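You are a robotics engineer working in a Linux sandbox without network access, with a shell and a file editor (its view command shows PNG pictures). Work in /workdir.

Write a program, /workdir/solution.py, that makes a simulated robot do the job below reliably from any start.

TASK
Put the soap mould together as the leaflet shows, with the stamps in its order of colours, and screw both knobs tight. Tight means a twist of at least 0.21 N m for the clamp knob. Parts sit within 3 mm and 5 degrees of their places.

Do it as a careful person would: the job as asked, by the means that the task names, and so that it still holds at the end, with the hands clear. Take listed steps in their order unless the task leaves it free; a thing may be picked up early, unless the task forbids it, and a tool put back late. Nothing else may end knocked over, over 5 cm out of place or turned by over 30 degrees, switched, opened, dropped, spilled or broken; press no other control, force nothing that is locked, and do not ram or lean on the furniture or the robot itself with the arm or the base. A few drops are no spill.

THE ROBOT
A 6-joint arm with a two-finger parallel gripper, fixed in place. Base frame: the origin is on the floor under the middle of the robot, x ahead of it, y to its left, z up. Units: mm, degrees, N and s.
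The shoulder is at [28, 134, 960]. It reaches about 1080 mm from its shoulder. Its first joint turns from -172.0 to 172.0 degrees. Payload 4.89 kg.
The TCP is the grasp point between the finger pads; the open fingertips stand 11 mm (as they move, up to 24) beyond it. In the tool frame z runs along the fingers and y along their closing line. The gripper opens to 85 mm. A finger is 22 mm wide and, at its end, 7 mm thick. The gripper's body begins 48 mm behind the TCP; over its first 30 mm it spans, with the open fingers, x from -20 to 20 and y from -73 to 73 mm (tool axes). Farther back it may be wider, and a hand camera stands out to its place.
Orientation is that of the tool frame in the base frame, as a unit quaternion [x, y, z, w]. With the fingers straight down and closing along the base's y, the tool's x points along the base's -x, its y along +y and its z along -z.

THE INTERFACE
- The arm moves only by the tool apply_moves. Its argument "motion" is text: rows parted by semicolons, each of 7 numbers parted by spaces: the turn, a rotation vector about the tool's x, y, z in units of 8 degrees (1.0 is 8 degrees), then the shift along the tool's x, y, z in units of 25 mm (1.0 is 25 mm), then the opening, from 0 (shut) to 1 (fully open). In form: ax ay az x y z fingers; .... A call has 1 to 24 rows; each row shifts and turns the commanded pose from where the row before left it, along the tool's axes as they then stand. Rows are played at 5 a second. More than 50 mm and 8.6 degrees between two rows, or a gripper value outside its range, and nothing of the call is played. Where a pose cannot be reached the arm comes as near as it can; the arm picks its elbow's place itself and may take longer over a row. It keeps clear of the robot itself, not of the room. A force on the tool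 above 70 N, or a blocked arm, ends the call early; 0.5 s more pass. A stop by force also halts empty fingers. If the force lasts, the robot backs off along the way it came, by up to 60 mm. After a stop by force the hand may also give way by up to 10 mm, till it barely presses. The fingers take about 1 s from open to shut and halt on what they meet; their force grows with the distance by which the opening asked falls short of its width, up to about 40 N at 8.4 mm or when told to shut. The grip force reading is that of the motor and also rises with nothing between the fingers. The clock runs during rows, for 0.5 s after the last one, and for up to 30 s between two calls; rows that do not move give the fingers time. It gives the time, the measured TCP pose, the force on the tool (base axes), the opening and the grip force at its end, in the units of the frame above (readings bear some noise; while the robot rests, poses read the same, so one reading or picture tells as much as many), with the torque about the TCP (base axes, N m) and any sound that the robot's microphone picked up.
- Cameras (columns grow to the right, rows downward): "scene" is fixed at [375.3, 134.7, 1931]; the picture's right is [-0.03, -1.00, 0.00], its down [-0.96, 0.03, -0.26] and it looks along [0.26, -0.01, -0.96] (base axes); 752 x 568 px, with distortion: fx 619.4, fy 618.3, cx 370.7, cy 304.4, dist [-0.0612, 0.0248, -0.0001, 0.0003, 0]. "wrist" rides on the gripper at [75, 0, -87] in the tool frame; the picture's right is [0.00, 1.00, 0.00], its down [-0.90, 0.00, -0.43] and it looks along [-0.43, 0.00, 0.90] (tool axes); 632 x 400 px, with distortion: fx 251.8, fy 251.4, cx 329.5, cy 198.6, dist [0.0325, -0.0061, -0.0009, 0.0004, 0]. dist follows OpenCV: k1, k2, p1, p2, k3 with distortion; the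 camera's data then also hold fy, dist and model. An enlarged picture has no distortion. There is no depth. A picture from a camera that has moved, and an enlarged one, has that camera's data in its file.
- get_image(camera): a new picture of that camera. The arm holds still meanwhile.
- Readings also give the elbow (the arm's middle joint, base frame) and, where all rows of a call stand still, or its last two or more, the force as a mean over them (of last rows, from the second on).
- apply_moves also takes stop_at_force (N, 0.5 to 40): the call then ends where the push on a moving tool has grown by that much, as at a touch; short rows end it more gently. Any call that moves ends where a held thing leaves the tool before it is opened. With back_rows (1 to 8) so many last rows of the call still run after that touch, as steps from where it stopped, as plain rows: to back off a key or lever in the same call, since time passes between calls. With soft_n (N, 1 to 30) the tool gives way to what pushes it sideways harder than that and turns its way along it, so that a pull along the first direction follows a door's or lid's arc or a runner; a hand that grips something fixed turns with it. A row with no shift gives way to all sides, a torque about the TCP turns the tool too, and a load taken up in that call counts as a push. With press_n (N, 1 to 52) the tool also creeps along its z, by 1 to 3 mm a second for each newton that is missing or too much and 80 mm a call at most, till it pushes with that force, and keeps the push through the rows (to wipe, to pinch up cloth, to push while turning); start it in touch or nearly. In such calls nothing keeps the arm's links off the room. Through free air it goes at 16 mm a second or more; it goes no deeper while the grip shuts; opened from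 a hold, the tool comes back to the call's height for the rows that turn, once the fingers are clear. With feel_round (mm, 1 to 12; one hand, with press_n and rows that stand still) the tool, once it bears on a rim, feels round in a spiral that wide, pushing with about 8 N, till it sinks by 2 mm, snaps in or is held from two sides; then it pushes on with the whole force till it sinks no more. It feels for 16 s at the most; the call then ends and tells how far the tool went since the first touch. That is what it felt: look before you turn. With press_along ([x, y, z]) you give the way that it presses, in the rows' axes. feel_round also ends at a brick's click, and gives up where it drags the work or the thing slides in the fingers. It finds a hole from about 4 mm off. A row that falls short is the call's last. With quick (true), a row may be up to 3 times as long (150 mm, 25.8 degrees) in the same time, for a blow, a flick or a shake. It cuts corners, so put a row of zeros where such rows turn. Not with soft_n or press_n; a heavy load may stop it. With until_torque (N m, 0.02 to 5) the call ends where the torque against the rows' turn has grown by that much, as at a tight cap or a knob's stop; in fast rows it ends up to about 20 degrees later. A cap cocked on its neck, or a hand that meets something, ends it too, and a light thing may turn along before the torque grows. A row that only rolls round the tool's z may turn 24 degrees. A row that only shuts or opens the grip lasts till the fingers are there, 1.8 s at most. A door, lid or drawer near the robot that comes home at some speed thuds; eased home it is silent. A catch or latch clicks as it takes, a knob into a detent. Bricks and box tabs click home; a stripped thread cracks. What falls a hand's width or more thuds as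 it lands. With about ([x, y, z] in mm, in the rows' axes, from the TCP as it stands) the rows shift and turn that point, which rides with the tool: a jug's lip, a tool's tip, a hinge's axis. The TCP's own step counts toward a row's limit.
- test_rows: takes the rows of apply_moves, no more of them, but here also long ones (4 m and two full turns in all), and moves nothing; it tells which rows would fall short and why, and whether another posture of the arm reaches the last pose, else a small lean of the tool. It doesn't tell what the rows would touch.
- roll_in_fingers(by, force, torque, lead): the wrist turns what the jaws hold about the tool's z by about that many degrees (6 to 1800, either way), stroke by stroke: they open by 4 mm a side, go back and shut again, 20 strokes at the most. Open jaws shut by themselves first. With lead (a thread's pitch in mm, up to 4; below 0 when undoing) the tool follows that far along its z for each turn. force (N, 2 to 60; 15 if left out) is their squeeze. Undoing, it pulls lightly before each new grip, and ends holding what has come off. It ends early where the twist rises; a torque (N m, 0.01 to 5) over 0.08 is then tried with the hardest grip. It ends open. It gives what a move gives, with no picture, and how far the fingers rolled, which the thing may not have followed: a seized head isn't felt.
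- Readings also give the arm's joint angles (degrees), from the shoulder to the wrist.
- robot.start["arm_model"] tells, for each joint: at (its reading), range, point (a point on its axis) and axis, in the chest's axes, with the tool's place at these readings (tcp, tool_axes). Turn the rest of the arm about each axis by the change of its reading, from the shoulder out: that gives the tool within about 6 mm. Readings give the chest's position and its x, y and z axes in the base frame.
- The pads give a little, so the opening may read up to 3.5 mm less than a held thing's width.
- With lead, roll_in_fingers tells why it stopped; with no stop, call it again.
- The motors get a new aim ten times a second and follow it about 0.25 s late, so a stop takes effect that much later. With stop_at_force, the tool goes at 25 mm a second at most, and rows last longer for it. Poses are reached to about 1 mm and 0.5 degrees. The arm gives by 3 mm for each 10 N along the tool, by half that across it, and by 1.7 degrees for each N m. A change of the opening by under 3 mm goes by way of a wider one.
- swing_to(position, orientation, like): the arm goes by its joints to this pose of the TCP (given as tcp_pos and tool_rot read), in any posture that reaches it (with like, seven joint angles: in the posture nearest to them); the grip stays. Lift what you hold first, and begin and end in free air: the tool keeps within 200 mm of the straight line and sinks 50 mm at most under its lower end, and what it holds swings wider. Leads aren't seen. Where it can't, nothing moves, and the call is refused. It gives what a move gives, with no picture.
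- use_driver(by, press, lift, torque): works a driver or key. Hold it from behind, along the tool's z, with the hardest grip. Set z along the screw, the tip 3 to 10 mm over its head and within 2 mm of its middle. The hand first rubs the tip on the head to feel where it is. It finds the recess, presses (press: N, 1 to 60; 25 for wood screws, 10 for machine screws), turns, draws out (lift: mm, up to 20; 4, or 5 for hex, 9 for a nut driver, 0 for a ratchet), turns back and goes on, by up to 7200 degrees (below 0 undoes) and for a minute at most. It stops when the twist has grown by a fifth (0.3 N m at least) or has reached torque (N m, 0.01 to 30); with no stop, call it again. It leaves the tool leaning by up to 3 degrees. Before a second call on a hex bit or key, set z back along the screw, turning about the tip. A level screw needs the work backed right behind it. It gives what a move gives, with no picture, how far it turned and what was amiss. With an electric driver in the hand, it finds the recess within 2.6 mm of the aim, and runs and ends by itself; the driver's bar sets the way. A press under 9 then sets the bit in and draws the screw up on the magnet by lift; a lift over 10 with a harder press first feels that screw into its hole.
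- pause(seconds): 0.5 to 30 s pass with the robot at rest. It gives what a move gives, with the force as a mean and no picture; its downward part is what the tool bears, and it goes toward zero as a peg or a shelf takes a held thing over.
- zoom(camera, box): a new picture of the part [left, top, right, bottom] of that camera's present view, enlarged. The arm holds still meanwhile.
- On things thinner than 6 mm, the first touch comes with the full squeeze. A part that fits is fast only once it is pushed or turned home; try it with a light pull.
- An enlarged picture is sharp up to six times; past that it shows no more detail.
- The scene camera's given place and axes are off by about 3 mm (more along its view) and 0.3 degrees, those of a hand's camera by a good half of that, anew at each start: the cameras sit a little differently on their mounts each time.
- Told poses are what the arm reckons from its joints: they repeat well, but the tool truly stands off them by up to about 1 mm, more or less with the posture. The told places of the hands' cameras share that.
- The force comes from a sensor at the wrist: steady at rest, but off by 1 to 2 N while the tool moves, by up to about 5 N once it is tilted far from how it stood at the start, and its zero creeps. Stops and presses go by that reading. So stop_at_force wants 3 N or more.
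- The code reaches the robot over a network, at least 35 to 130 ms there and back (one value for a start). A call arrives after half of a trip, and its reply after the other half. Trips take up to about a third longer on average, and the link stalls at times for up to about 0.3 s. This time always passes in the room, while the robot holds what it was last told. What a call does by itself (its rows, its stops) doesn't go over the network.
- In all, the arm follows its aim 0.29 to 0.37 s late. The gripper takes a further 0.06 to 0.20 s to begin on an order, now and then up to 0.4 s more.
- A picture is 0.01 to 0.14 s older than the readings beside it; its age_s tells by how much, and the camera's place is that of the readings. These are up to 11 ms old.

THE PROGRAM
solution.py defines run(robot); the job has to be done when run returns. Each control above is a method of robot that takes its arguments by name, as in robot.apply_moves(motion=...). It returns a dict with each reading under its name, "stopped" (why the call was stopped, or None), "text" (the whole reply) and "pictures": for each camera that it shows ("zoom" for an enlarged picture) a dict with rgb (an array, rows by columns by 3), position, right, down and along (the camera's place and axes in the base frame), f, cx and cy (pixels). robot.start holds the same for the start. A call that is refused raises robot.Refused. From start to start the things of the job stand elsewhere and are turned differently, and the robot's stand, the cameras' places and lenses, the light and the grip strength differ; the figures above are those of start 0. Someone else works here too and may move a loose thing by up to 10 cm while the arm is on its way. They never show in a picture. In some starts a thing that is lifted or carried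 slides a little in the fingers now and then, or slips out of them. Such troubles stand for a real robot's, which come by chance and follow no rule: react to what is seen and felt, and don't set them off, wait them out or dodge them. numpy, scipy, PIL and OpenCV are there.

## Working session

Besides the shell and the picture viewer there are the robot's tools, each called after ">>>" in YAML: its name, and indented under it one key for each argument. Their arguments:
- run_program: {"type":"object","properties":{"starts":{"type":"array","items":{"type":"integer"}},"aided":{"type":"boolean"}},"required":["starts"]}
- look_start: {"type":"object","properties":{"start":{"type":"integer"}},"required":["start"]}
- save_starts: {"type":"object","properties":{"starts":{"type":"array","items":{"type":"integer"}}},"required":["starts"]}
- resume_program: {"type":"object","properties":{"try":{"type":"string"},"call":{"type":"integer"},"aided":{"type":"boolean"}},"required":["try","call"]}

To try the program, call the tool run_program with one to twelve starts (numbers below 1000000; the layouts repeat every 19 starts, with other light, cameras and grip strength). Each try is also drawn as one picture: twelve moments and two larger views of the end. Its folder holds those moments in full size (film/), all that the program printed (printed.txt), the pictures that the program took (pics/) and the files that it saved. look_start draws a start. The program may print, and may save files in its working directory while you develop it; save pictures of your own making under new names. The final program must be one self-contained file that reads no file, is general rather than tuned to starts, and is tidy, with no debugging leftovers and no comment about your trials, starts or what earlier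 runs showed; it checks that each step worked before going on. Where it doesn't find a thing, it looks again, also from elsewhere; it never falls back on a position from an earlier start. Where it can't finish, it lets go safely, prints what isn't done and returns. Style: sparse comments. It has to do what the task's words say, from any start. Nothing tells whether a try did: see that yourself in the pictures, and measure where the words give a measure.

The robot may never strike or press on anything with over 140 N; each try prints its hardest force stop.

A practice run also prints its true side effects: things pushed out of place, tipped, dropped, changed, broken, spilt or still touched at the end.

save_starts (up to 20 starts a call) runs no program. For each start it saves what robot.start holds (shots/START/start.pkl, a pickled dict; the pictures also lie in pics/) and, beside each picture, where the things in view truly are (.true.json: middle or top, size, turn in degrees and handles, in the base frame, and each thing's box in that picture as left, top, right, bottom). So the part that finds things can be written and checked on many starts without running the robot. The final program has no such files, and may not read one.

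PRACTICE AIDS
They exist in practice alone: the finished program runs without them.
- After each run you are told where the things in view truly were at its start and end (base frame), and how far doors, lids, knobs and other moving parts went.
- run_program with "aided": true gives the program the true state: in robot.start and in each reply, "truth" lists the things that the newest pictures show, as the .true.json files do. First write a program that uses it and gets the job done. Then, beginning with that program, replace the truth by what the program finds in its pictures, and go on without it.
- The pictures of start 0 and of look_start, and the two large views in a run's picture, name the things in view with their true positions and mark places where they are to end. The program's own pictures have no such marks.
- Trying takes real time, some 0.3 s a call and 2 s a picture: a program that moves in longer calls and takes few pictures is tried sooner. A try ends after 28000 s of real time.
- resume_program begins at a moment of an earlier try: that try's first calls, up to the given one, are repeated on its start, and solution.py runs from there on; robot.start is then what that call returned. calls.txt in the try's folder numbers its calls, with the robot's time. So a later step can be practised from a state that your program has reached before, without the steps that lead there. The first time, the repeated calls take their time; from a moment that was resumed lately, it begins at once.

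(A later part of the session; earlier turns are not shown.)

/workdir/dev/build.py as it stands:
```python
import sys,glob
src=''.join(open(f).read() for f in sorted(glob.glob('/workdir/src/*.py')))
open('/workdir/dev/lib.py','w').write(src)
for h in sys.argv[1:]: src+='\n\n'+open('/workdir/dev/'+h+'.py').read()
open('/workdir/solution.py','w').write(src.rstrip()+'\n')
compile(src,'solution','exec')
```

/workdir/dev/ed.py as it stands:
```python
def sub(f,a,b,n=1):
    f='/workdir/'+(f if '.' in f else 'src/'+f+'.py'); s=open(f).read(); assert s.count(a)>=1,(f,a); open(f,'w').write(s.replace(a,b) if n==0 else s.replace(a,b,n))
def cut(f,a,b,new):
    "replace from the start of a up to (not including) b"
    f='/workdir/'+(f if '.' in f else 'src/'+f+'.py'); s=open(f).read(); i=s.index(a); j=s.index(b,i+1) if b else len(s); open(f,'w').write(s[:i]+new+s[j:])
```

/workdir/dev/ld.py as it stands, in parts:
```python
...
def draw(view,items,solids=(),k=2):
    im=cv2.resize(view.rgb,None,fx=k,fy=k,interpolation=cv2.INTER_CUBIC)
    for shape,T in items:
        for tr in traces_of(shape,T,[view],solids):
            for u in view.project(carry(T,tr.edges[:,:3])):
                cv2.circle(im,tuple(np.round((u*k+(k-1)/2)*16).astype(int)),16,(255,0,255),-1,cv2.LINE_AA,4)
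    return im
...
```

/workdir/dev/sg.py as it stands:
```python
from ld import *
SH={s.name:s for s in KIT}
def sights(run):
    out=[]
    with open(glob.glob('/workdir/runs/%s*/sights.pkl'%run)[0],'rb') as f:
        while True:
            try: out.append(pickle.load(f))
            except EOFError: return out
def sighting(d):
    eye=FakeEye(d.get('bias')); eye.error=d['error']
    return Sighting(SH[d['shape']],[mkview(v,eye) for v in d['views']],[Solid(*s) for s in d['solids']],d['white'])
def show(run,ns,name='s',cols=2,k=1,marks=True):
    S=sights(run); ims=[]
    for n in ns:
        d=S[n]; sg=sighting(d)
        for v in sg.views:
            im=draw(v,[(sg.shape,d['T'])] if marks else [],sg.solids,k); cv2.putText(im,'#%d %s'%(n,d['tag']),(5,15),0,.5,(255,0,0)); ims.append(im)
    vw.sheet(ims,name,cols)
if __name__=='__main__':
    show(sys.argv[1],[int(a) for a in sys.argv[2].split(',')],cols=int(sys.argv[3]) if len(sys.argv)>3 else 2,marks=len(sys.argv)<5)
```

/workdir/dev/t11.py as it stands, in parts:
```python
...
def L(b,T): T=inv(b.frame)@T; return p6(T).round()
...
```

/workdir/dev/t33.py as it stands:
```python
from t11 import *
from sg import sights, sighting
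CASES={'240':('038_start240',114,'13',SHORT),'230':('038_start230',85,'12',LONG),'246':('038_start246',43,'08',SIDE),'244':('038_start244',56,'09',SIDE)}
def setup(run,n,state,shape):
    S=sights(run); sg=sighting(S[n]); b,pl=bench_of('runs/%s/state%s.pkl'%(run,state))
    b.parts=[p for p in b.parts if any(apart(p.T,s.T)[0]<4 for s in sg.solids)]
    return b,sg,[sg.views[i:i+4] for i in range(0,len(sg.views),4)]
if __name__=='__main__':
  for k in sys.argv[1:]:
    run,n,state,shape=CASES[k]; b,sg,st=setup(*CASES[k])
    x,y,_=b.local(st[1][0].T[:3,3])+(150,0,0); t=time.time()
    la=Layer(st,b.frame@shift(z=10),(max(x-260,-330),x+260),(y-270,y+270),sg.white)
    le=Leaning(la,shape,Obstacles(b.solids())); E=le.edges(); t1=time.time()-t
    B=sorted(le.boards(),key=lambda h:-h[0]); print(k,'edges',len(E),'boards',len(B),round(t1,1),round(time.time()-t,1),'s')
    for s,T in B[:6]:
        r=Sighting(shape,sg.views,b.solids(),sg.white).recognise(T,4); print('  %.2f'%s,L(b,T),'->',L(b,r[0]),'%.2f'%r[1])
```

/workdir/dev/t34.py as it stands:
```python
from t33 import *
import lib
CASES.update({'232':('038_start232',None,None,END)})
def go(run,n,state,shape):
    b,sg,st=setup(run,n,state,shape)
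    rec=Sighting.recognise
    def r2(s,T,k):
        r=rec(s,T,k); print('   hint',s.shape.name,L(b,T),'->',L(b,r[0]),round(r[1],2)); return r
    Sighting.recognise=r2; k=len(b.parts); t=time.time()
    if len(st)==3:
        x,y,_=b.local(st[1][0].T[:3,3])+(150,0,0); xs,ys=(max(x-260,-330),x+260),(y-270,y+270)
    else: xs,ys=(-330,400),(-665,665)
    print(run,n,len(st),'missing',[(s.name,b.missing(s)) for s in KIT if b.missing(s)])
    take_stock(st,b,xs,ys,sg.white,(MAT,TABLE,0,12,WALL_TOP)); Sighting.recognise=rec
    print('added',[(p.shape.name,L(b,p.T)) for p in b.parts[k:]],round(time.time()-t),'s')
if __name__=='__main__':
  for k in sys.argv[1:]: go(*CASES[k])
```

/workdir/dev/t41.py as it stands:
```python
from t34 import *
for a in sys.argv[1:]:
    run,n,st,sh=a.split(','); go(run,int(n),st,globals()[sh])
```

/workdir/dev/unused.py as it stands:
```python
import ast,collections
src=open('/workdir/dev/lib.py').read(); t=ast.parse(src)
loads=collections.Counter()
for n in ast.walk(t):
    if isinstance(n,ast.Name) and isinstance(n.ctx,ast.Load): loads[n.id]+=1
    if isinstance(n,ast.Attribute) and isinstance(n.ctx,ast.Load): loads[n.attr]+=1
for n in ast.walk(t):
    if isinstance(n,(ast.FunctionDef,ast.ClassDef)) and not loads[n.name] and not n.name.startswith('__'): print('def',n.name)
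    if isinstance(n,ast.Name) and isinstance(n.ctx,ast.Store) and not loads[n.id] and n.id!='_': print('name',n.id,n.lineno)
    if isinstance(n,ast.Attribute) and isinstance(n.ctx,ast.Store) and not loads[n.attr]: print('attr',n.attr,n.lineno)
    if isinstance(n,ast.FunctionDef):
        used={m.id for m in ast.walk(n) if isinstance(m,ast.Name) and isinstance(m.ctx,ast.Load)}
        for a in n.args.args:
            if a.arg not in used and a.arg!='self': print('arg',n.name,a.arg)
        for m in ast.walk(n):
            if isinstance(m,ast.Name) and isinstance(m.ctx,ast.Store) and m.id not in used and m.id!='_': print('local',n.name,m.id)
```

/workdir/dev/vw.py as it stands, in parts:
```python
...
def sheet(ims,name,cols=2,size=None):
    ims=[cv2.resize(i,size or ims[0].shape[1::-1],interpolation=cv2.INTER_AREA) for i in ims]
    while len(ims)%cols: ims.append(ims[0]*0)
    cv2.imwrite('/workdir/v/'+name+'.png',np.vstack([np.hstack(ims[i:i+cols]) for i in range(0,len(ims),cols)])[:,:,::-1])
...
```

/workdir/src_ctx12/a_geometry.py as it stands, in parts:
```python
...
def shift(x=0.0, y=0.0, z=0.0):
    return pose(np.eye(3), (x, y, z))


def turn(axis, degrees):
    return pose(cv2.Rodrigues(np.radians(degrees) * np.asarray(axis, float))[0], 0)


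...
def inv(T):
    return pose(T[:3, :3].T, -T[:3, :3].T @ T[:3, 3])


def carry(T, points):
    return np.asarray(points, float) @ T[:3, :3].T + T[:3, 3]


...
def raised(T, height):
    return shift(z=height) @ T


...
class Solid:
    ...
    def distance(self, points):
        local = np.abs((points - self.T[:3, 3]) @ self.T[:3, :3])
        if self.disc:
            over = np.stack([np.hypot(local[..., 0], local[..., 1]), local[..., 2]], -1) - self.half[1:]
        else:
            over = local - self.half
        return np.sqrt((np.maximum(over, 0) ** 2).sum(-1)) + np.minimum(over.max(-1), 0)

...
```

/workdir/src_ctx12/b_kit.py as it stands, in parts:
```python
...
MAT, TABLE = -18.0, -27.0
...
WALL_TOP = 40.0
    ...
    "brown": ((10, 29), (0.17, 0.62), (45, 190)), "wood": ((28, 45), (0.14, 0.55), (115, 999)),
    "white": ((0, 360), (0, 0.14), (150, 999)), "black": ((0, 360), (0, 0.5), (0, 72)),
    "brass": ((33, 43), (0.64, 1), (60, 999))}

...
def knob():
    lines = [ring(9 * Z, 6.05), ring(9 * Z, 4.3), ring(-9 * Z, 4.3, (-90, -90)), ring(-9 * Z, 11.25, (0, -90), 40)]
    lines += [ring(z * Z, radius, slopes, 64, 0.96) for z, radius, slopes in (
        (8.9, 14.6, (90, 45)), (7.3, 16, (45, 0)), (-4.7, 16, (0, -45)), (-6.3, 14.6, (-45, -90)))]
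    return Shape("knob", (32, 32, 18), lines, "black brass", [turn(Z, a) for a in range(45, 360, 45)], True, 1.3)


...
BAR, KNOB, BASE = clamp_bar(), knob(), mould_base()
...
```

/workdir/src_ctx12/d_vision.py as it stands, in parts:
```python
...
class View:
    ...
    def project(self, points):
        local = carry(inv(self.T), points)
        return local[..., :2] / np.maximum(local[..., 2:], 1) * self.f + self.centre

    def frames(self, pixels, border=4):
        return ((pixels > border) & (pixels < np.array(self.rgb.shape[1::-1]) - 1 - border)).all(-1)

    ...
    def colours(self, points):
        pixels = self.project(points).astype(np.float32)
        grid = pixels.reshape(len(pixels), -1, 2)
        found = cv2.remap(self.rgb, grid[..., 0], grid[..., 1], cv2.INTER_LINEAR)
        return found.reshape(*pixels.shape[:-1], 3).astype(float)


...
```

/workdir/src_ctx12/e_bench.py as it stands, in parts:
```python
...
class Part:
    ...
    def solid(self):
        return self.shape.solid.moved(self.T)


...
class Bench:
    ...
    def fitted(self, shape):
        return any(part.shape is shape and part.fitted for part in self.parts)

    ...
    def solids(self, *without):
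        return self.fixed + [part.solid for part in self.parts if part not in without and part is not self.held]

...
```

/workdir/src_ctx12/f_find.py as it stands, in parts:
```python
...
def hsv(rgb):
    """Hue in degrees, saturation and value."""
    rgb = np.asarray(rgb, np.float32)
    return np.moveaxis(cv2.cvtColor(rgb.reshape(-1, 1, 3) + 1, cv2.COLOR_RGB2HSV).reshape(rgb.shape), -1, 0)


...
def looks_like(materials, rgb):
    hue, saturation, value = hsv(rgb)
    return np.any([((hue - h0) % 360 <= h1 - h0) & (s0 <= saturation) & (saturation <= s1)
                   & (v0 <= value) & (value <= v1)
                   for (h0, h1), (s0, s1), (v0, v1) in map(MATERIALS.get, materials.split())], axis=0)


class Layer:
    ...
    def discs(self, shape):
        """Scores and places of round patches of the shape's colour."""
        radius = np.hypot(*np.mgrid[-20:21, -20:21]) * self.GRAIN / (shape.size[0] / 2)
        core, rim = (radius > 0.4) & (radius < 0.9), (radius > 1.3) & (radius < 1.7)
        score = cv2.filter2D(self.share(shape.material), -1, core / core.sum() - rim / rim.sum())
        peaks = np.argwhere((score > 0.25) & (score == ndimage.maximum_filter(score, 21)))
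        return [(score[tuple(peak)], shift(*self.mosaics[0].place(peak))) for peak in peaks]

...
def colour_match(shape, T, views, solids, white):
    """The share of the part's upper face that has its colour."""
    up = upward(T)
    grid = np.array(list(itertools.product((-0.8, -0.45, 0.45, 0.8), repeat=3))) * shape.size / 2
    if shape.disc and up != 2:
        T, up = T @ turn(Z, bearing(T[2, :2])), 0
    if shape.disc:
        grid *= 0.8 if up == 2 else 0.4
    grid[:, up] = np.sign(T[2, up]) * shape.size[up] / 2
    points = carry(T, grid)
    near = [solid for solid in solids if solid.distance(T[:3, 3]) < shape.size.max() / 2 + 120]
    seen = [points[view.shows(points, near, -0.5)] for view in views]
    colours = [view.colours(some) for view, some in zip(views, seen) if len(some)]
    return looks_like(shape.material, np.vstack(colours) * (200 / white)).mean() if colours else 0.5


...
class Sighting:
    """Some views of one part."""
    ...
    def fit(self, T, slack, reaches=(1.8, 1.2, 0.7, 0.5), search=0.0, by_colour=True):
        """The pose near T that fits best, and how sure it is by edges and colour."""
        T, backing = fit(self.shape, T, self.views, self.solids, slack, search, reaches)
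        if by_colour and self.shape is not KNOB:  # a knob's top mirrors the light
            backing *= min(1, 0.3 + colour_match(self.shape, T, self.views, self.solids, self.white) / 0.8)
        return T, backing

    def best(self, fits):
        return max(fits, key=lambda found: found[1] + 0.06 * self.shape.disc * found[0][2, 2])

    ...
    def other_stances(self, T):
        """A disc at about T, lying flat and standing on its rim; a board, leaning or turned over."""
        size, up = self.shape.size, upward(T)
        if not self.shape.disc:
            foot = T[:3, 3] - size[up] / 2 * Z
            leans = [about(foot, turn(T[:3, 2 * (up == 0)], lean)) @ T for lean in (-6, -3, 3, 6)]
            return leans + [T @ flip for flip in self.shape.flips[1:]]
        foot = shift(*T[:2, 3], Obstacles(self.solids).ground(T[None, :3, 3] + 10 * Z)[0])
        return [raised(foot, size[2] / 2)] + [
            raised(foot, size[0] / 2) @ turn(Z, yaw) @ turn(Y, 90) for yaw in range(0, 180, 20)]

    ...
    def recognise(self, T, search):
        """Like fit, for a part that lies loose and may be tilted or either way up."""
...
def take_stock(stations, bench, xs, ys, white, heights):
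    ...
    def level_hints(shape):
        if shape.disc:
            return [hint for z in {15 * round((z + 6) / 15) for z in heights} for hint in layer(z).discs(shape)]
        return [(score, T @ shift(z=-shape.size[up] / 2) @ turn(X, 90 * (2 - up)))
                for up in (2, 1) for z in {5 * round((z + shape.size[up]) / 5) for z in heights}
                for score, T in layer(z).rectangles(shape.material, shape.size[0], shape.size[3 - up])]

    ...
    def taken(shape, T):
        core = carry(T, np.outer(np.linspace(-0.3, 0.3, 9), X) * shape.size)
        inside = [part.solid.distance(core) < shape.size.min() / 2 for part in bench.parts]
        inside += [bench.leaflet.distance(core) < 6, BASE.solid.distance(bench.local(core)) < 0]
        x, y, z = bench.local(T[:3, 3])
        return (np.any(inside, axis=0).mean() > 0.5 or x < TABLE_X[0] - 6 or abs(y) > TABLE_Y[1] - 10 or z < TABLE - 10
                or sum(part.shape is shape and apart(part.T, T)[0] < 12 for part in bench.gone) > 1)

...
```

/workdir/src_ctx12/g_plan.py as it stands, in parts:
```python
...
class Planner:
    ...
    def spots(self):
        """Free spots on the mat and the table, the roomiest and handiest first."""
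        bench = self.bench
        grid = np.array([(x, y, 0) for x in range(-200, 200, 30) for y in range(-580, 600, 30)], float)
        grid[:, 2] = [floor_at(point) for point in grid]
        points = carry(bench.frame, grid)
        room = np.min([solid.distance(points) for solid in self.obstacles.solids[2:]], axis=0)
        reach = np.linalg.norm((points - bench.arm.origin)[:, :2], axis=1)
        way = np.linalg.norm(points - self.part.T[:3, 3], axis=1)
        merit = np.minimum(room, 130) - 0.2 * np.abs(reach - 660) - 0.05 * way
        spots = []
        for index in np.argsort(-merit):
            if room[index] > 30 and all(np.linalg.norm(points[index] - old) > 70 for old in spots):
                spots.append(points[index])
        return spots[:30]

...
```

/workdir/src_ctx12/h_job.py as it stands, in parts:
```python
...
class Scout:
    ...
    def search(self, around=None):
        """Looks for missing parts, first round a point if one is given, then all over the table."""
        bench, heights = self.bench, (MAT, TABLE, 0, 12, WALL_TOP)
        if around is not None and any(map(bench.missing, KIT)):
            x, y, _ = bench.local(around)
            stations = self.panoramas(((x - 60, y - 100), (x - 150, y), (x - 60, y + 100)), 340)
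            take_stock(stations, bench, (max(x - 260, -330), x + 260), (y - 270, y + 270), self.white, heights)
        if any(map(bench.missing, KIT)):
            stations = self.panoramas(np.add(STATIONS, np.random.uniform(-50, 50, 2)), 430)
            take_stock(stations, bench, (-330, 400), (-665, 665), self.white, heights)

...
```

```bash
cd /workdir && cat > dev/e1.py <<'EOF'
from ed import *
sub('b_kit','''"black": ((0, 360), (0, 0.5), (0, 72)),
    "brass": ((33, 43), (0.64, 1), (60, 999))}''','''"grey": ((0, 360), (0, 0.25), (0, 999)),
    "black": ((0, 360), (0, 0.25), (0, 74)), "soot": ((0, 360), (0, 0.5), (0, 42)),
    "brass": ((33, 48), (0.62, 1), (60, 999))}''')
sub('b_kit','lines, "black brass",','lines, "black soot brass",')
sub('f_find','''    return looks_like(shape.material, np.vstack(colours) * (200 / white)).mean() if colours else 0.5''',
'''    material = shape.material + " grey" * (shape is KNOB)  # a knob's top mirrors the light
    return looks_like(material, np.vstack(colours) * (200 / white)).mean() if colours else 0.5''')
sub('f_find','''        if by_colour and self.shape is not KNOB:  # a knob's top mirrors the light
''','''        if by_colour:
''')
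sub('f_find','part.solid.distance(core) < shape.size.min() / 2 for','part.solid.distance(core) < shape.size.min() / 4 for')
sub('h_job','''        bench, heights = self.bench, (MAT, TABLE, 0, 12, WALL_TOP)
''','''        bench = self.bench
        heights = (MAT, TABLE, 0, 12, WALL_TOP) + (WALL_TOP + 12,) * bench.fitted(BAR)
''')
sub('dev/t34.py','(MAT,TABLE,0,12,WALL_TOP)','(MAT,TABLE,0,12,WALL_TOP)+(52,)*(shape is KNOB)')
EOF
./py dev/e1.py; python dev/build.py log; (timeout 550 ./py dev/t41.py 040_start232,124,18,KNOB > v/x1.txt 2>&1 &  timeout 550 ./py dev/t41.py 040_start240,129,18,KNOB > v/x2.txt 2>&1; wait); cat v/x1.txt v/x2.txt
```

```text
040_start232 124 3 missing [('knob', 1)]
   hint knob [-263.    4.   60.    0.    0.   -0.] -> [-263.    4.   61.   -0.    2.   25.] 0.08
   hint knob [-263.   62.   60.    0.    0.   -0.] -> [-263.   61.   60.   -1.    5.   24.] 0.14
   hint knob [27. 31. 45.  0.  0. -0.] -> [32. 28. 21. -0.  0.  4.] 0.49
   hint knob [-263.    1.   45.    0.    0.   -0.] -> [-268.    1.   45.   -1.    7.    4.] 0.03
   hint knob [-263.   55.   45.    0.    0.   -0.] -> [-268.   56.   45.    3.    4.   23.] 0.12
   hint knob [-11. 251. -15.   0.   0.  -0.] -> [ -8. 250. -15.  -4.   2.  15.] 0.32
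   hint knob [-15. 247.   0.   0.   0.  -0.] -> [ -5. 257.  -9.  -4.  -3.  22.] 0.34
   hint knob [22. 31. 60.  0.  0. -0.] -> [22. 32. 59.  5. -4.  5.] 0.37
   hint knob [-263.  -97.   60.    0.    0.   -0.] -> [-263.  -97.   60.    2.    4.    8.] -0.01
   hint knob [-39. -76.  45.   0.   0.  -0.] -> [-31. -72.  11.  18.  84.  80.] 0.53
   hint knob [-45. -73.  60.   0.   0.  -0.] -> [-44. -70.  15.  95.  61.  -7.] 0.36
   hint knob [-38. 103.  45.   0.   0.  -0.] -> [-33.  94.  21.  -0.   0.  31.] 0.6
   hint knob [-41. 181. -15.   0.   0.  -0.] -> [ -26.  173.   -2. -108.   90.   -5.] 0.32
   hint knob [ 19. 262.  60.   0.   0.  -0.] -> [ 10. 256.  -9.  -0.  -0.  20.] 0.16
   hint knob [-45. 179.   0.   0.   0.  -0.] -> [-50. 168.  -7.  95.  74. 176.] 0.32
   hint knob [ 34. 268.  15.   0.   0.  -0.] -> [ 33. 264.  15.  -1.  -0.  -2.] -0.21
added [('knob', array([-33.,  94.,  21.,  -0.,   0.,  31.]))] 16 s
040_start240 129 3 missing [('knob', 1)]
   hint knob [-68. -13.  45.   0.   0.  -0.] -> [-71. -10.  49.   0.  -0.  -5.] 0.91
added [('knob', array([-71., -10.,  49.,   0.,  -0.,  -5.]))] 2 s
```

```bash
cd /workdir && cat > dev/t44.py <<'EOF'
from t33 import *
b,sg,st=setup('040_start232',124,'18',KNOB); s=Sighting(KNOB,sg.views,b.solids(),sg.white)
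f=Sighting.fit
def f2(s,T,slack,*a,**k):
    r=f(s,T,slack,*a,**k); print('  ',p6(inv(b.frame)@T).round(1),'->',p6(inv(b.frame)@r[0]).round(1),'%.2f'%r[1],'col %.2f'%colour_match(KNOB,r[0],s.views,s.solids,s.white),slack); return r
Sighting.fit=f2
r=s.recognise(b.frame@shift(-30,91,30),4); print(L(b,r[0]),r[1])
ims=[draw(v,[(KNOB,r[0])],s.solids,1) for v in sg.views if v.frames(v.project(r[0][:3,3]))]
ims=[cv2.resize(cv2.getRectSubPix(im,(100,100),tuple(map(float,v.project(r[0][:3,3])))),None,fx=4,fy=4) for im,v in zip(ims,[v for v in sg.views if v.frames(v.project(r[0][:3,3]))])]
vw.sheet(ims,'s',3)
EOF
./py dev/t44.py | grep -v " 90\. \| -90\. " | cut -c1-170
```

```text
   [-30.  91.  30.   0.   0.   0.] -> [-30.   90.6  29.7  -2.1   0.6  -0.3] 0.48 col 0.56 (4, 4, 3, 6, 6, 10)
   [-30.  91.  30.   0.   0.   0.] -> [-33.3  93.6  28.5  -2.   -2.    1. ] 0.49 col 0.51 (4, 4, 3, 6, 6, 10)
   [-30.  91.  21.   0.   0.   0.] -> [-30.4  91.4  21.    1.5   0.1   3. ] 0.48 col 0.52 (4, 4, 3, 6, 6, 10)
   [-30.  91.  21.   0.   0.   0.] -> [-33.3  93.9  19.9   4.8   2.4  -0.5] 0.61 col 0.62 (4, 4, 3, 6, 6, 10)
   [-30.  91.  21.   0.   0.  -0.] -> [-30.4  91.4  21.2   1.4   0.1   3.1] 0.47 col 0.50 (4, 4, 3, 6, 6, 10)
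   [-30.  91.  21.   0.   0.  -0.] -> [-33.3  94.2  20.3   0.6   2.    0.6] 0.61 col 0.70 (4, 4, 3, 6, 6, 10)
   [-33.3  93.9  19.9   4.8   2.4  -0.5] -> [-33.2  93.8  19.4   4.8   3.   -0.6] 0.62 col 0.56 (2, 2, 2, 2, 2, 8)
   [-33.3  93.9  19.9   5.2   1.   14.4] -> [-33.2  94.2  19.6   5.9   1.   16.7] 0.62 col 0.61 (2, 2, 2, 2, 2, 8)
   [-33.3  93.9  19.9   5.3  -0.4  29.4] -> [-33.   94.3  19.4   6.4   0.7  29.8] 0.62 col 0.56 (2, 2, 2, 2, 2, 8)
   [ -33.2   93.7   22.5 -175.2    2.4   -0.5] -> [ -32.5   93.8   22.  -177.1    4.3   -1.9] 0.60 col 0.51 (2, 2, 2, 2, 2, 8)
   [ -33.2   93.7   22.5 -176.     3.5  -15.5] -> [ -32.3   94.1   22.5 -179.7    5.6  -14.5] 0.73 col 0.48 (2, 2, 2, 2, 2, 8)
   [ -33.2   93.7   22.5 -177.     4.4  -30.5] -> [ -32.2   94.5   22.2 -179.4    5.9  -29.2] 0.70 col 0.47 (2, 2, 2, 2, 2, 8)
   [-33.2  94.2  21.    0.    0.   16.7] -> [-32.8  94.6  20.9  -0.1   0.1  16.4] 0.60 col 0.64 (1, 1, 0.5, 0.5, 0.5, 2)
[-33.  95.  21.  -0.   0.  16.] 0.5952572310604415/workdir/dev/lib.py:1270: UserWarning: Gimbal lock detected. Setting third angle to zero since it is not possible to uniquely determine all angles.
  return self.best(self.fit(guess, slack, reaches, radius) for guess in guesses
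```

View /workdir/v/s.png

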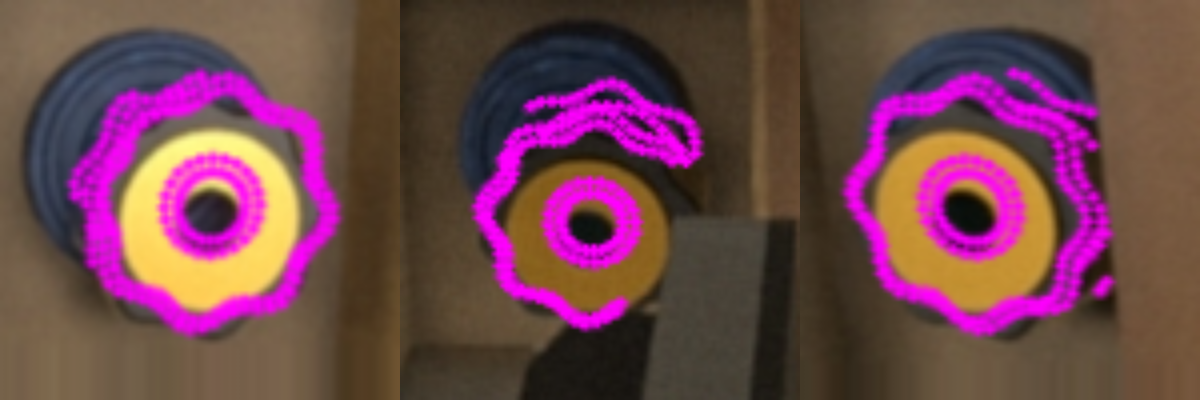

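```bash
cd /workdir && cat > dev/e1.py <<'EOF'
from ed import *
sub('f_find','''        return [raised(foot, size[2] / 2)] + [
''','''        return [raised(foot, size[2] / 2) @ turn(X, roll) for roll in (0, 180)] + [
''')
sub('f_find','found[1] + 0.06 * self.shape.disc * found[0][2, 2])','found[1] + self.shape.disc * np.interp(found[0][2, 2], (0, 1), (0, 0.06)))')
sub('f_find','''            return [hint for z in {15 * round((z + 6) / 15) for z in heights} for hint in layer(z).discs(shape)]''',
'''            tops = {15 * round((z + 0.6 * shape.size[2]) / 15) for z in heights}
            return [hint for z in tops for hint in layer(z).discs(shape)]''')
EOF
./py dev/e1.py; python dev/build.py log; cat >> dev/t44.py <<'EOF'
for v in sg.views:
    p=carry(r[0],[(x,y,9*np.sign(r[0][2,2])) for x,y in ((7,0),(-7,0),(0,7),(0,-7),(13.5,0),(-13.5,0),(0,13.5))])
    if v.frames(v.project(p)).all(): print(np.round(hsv(v.colours(p)*200/s.white).T,2).tolist())
EOF
./py dev/t44.py 2>/dev/null | grep -v " 90\. \| -90\. " | cut -c1-250
```

```text
   [-30.  91.  30.   0.   0.   0.] -> [-30.   90.6  29.7  -2.1   0.6  -0.3] 0.48 col 0.56 (4, 4, 3, 6, 6, 10)
   [-30.  91.  30.   0.   0.   0.] -> [-33.3  93.6  28.5  -2.   -2.    1. ] 0.49 col 0.51 (4, 4, 3, 6, 6, 10)
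   [-30.  91.  21.   0.   0.   0.] -> [-30.4  91.4  21.    1.5   0.1   3. ] 0.48 col 0.52 (4, 4, 3, 6, 6, 10)
   [-30.  91.  21.   0.   0.   0.] -> [-33.3  93.9  19.9   4.8   2.4  -0.5] 0.61 col 0.62 (4, 4, 3, 6, 6, 10)
   [-30.  91.  21.   0.   0.  -0.] -> [-30.4  91.4  21.2   1.4   0.1   3.1] 0.47 col 0.50 (4, 4, 3, 6, 6, 10)
   [-30.  91.  21.   0.   0.  -0.] -> [-33.3  94.2  20.3   0.6   2.    0.6] 0.61 col 0.70 (4, 4, 3, 6, 6, 10)
   [-30.  91.  21. 180.   0.  -0.] -> [ -30.    91.3   20.4 -179.6    0.1    3.3] 0.49 col 0.50 (4, 4, 3, 6, 6, 10)
   [-30.  91.  21. 180.   0.  -0.] -> [ -31.7   94.2   22.3 -179.     4.5   -7.7] 0.70 col 0.42 (4, 4, 3, 6, 6, 10)
   [ -31.7   94.2   22.3 -179.     4.5   -7.7] -> [ -31.2   94.3   22.5 -179.     2.   -13.6] 0.65 col 0.35 (2, 2, 2, 2, 2, 8)
   [-31.7  94.2  22.3 179.8   4.6 -22.7] -> [-31.3  94.2  22.5 179.6   2.9 -20.3] 0.68 col 0.40 (2, 2, 2, 2, 2, 8)
   [-31.7  94.2  22.3 178.6   4.4 -37.8] -> [ -31.4   94.6   22.6 -179.9    4.7  -37.5] 0.67 col 0.48 (2, 2, 2, 2, 2, 8)
   [-31.9  94.3  19.7   1.    4.5  -7.7] -> [-31.6  94.4  20.3   1.8   5.1 -12.4] 0.57 col 0.42 (2, 2, 2, 2, 2, 8)
   [-31.9  94.3  19.7   2.1   4.1   7.4] -> [-31.9  95.   19.7   3.    4.6   8.6] 0.57 col 0.59 (2, 2, 2, 2, 2, 8)
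   [-31.9  94.3  19.7   3.1   3.4  22.4] -> [-31.6  94.2  19.5   3.2   5.1  23.4] 0.61 col 0.50 (2, 2, 2, 2, 2, 8)
   [ -31.3   94.2   21.  -180.     0.   -20.3] -> [ -30.9   94.2   21.6 -179.9   -0.1  -16.2] 0.67 col 0.36 (1, 1, 0.5, 0.5, 0.5, 2)
[ -31.   94.   22. -180.   -0.  -16.] 0.6675065612181506
[[48.25, 0.5699999928474426, 219.10000610351562], [63.45000076293945, 0.4000000059604645, 226.0], [55.95000076293945, 0.46000000834465027, 220.8300018310547], [53.20000076293945, 0.5099999904632568, 219.10000610351562], [26.780000686645508, 0.1599999
[[38.349998474121094, 0.699999988079071, 121.69000244140625], [40.06999969482422, 0.7300000190734863, 117.37999725341797], [39.81999969482422, 0.7300000190734863, 116.5199966430664], [40.95000076293945, 0.7400000095367432, 116.5199966430664], [36.029
[[42.4900016784668, 0.6899999976158142, 169.10000610351562], [42.52000045776367, 0.6700000166893005, 178.58999633789062], [41.709999084472656, 0.6499999761581421, 176.86000061035156], [42.349998474121094, 0.6800000071525574, 173.41000366210938], [33.
```

```bash
cd /workdir && ls && wc -l src/*.py && diff -r src src_ctx12; awk 'length>120 {print FILENAME": "FNR}' src/*.py; python dev/unused.py
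```

```text
dev
pics
py
runs
shots
solution.py
src
src_ctx10
src_ctx11
src_ctx12
start0
v
   164 src/a_geometry.py
   188 src/b_kit.py
   150 src/c_arm.py
   247 src/d_vision.py
   139 src/e_bench.py
   489 src/f_find.py
   286 src/g_plan.py
   586 src/h_job.py
  2249 total
diff -r src/b_kit.py src_ctx12/b_kit.py
18,20c18,19
<     "white": ((0, 360), (0, 0.14), (150, 999)), "grey": ((0, 360), (0, 0.25), (0, 999)),
<     "black": ((0, 360), (0, 0.25), (0, 74)), "soot": ((0, 360), (0, 0.5), (0, 42)),
<     "brass": ((33, 48), (0.62, 1), (60, 999))}
---
>     "white": ((0, 360), (0, 0.14), (150, 999)), "black": ((0, 360), (0, 0.5), (0, 72)),
>     "brass": ((33, 43), (0.64, 1), (60, 999))}
117c116
<     return Shape("knob", (32, 32, 18), lines, "black soot brass", [turn(Z, a) for a in range(45, 360, 45)], True, 1.3)
---
>     return Shape("knob", (32, 32, 18), lines, "black brass", [turn(Z, a) for a in range(45, 360, 45)], True, 1.3)
diff -r src/f_find.py src_ctx12/f_find.py
283,284c283
<     material = shape.material + " grey" * (shape is KNOB)  # a knob's top mirrors the light
<     return looks_like(material, np.vstack(colours) * (200 / white)).mean() if colours else 0.5
---
>     return looks_like(shape.material, np.vstack(colours) * (200 / white)).mean() if colours else 0.5
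315c314
<         if by_colour:
---
>         if by_colour and self.shape is not KNOB:  # a knob's top mirrors the light
320c319
<         return max(fits, key=lambda found: found[1] + self.shape.disc * np.interp(found[0][2, 2], (0, 1), (0, 0.06)))
---
>         return max(fits, key=lambda found: found[1] + 0.06 * self.shape.disc * found[0][2, 2])
393c392
<         return [raised(foot, size[2] / 2) @ turn(X, roll) for roll in (0, 180)] + [
---
>         return [raised(foot, size[2] / 2)] + [
444,445c443
<             tops = {15 * round((z + 0.6 * shape.size[2]) / 15) for z in heights}
<             return [hint for z in tops for hint in layer(z).discs(shape)]
---
>             return [hint for z in {15 * round((z + 6) / 15) for z in heights} for hint in layer(z).discs(shape)]
456c454
<         inside = [part.solid.distance(core) < shape.size.min() / 4 for part in bench.parts]
---
>         inside = [part.solid.distance(core) < shape.size.min() / 2 for part in bench.parts]
diff -r src/h_job.py src_ctx12/h_job.py
103,104c103
<         bench = self.bench
<         heights = (MAT, TABLE, 0, 12, WALL_TOP) + (WALL_TOP + 12,) * bench.fitted(BAR)
---
>         bench, heights = self.bench, (MAT, TABLE, 0, 12, WALL_TOP)
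def run
```

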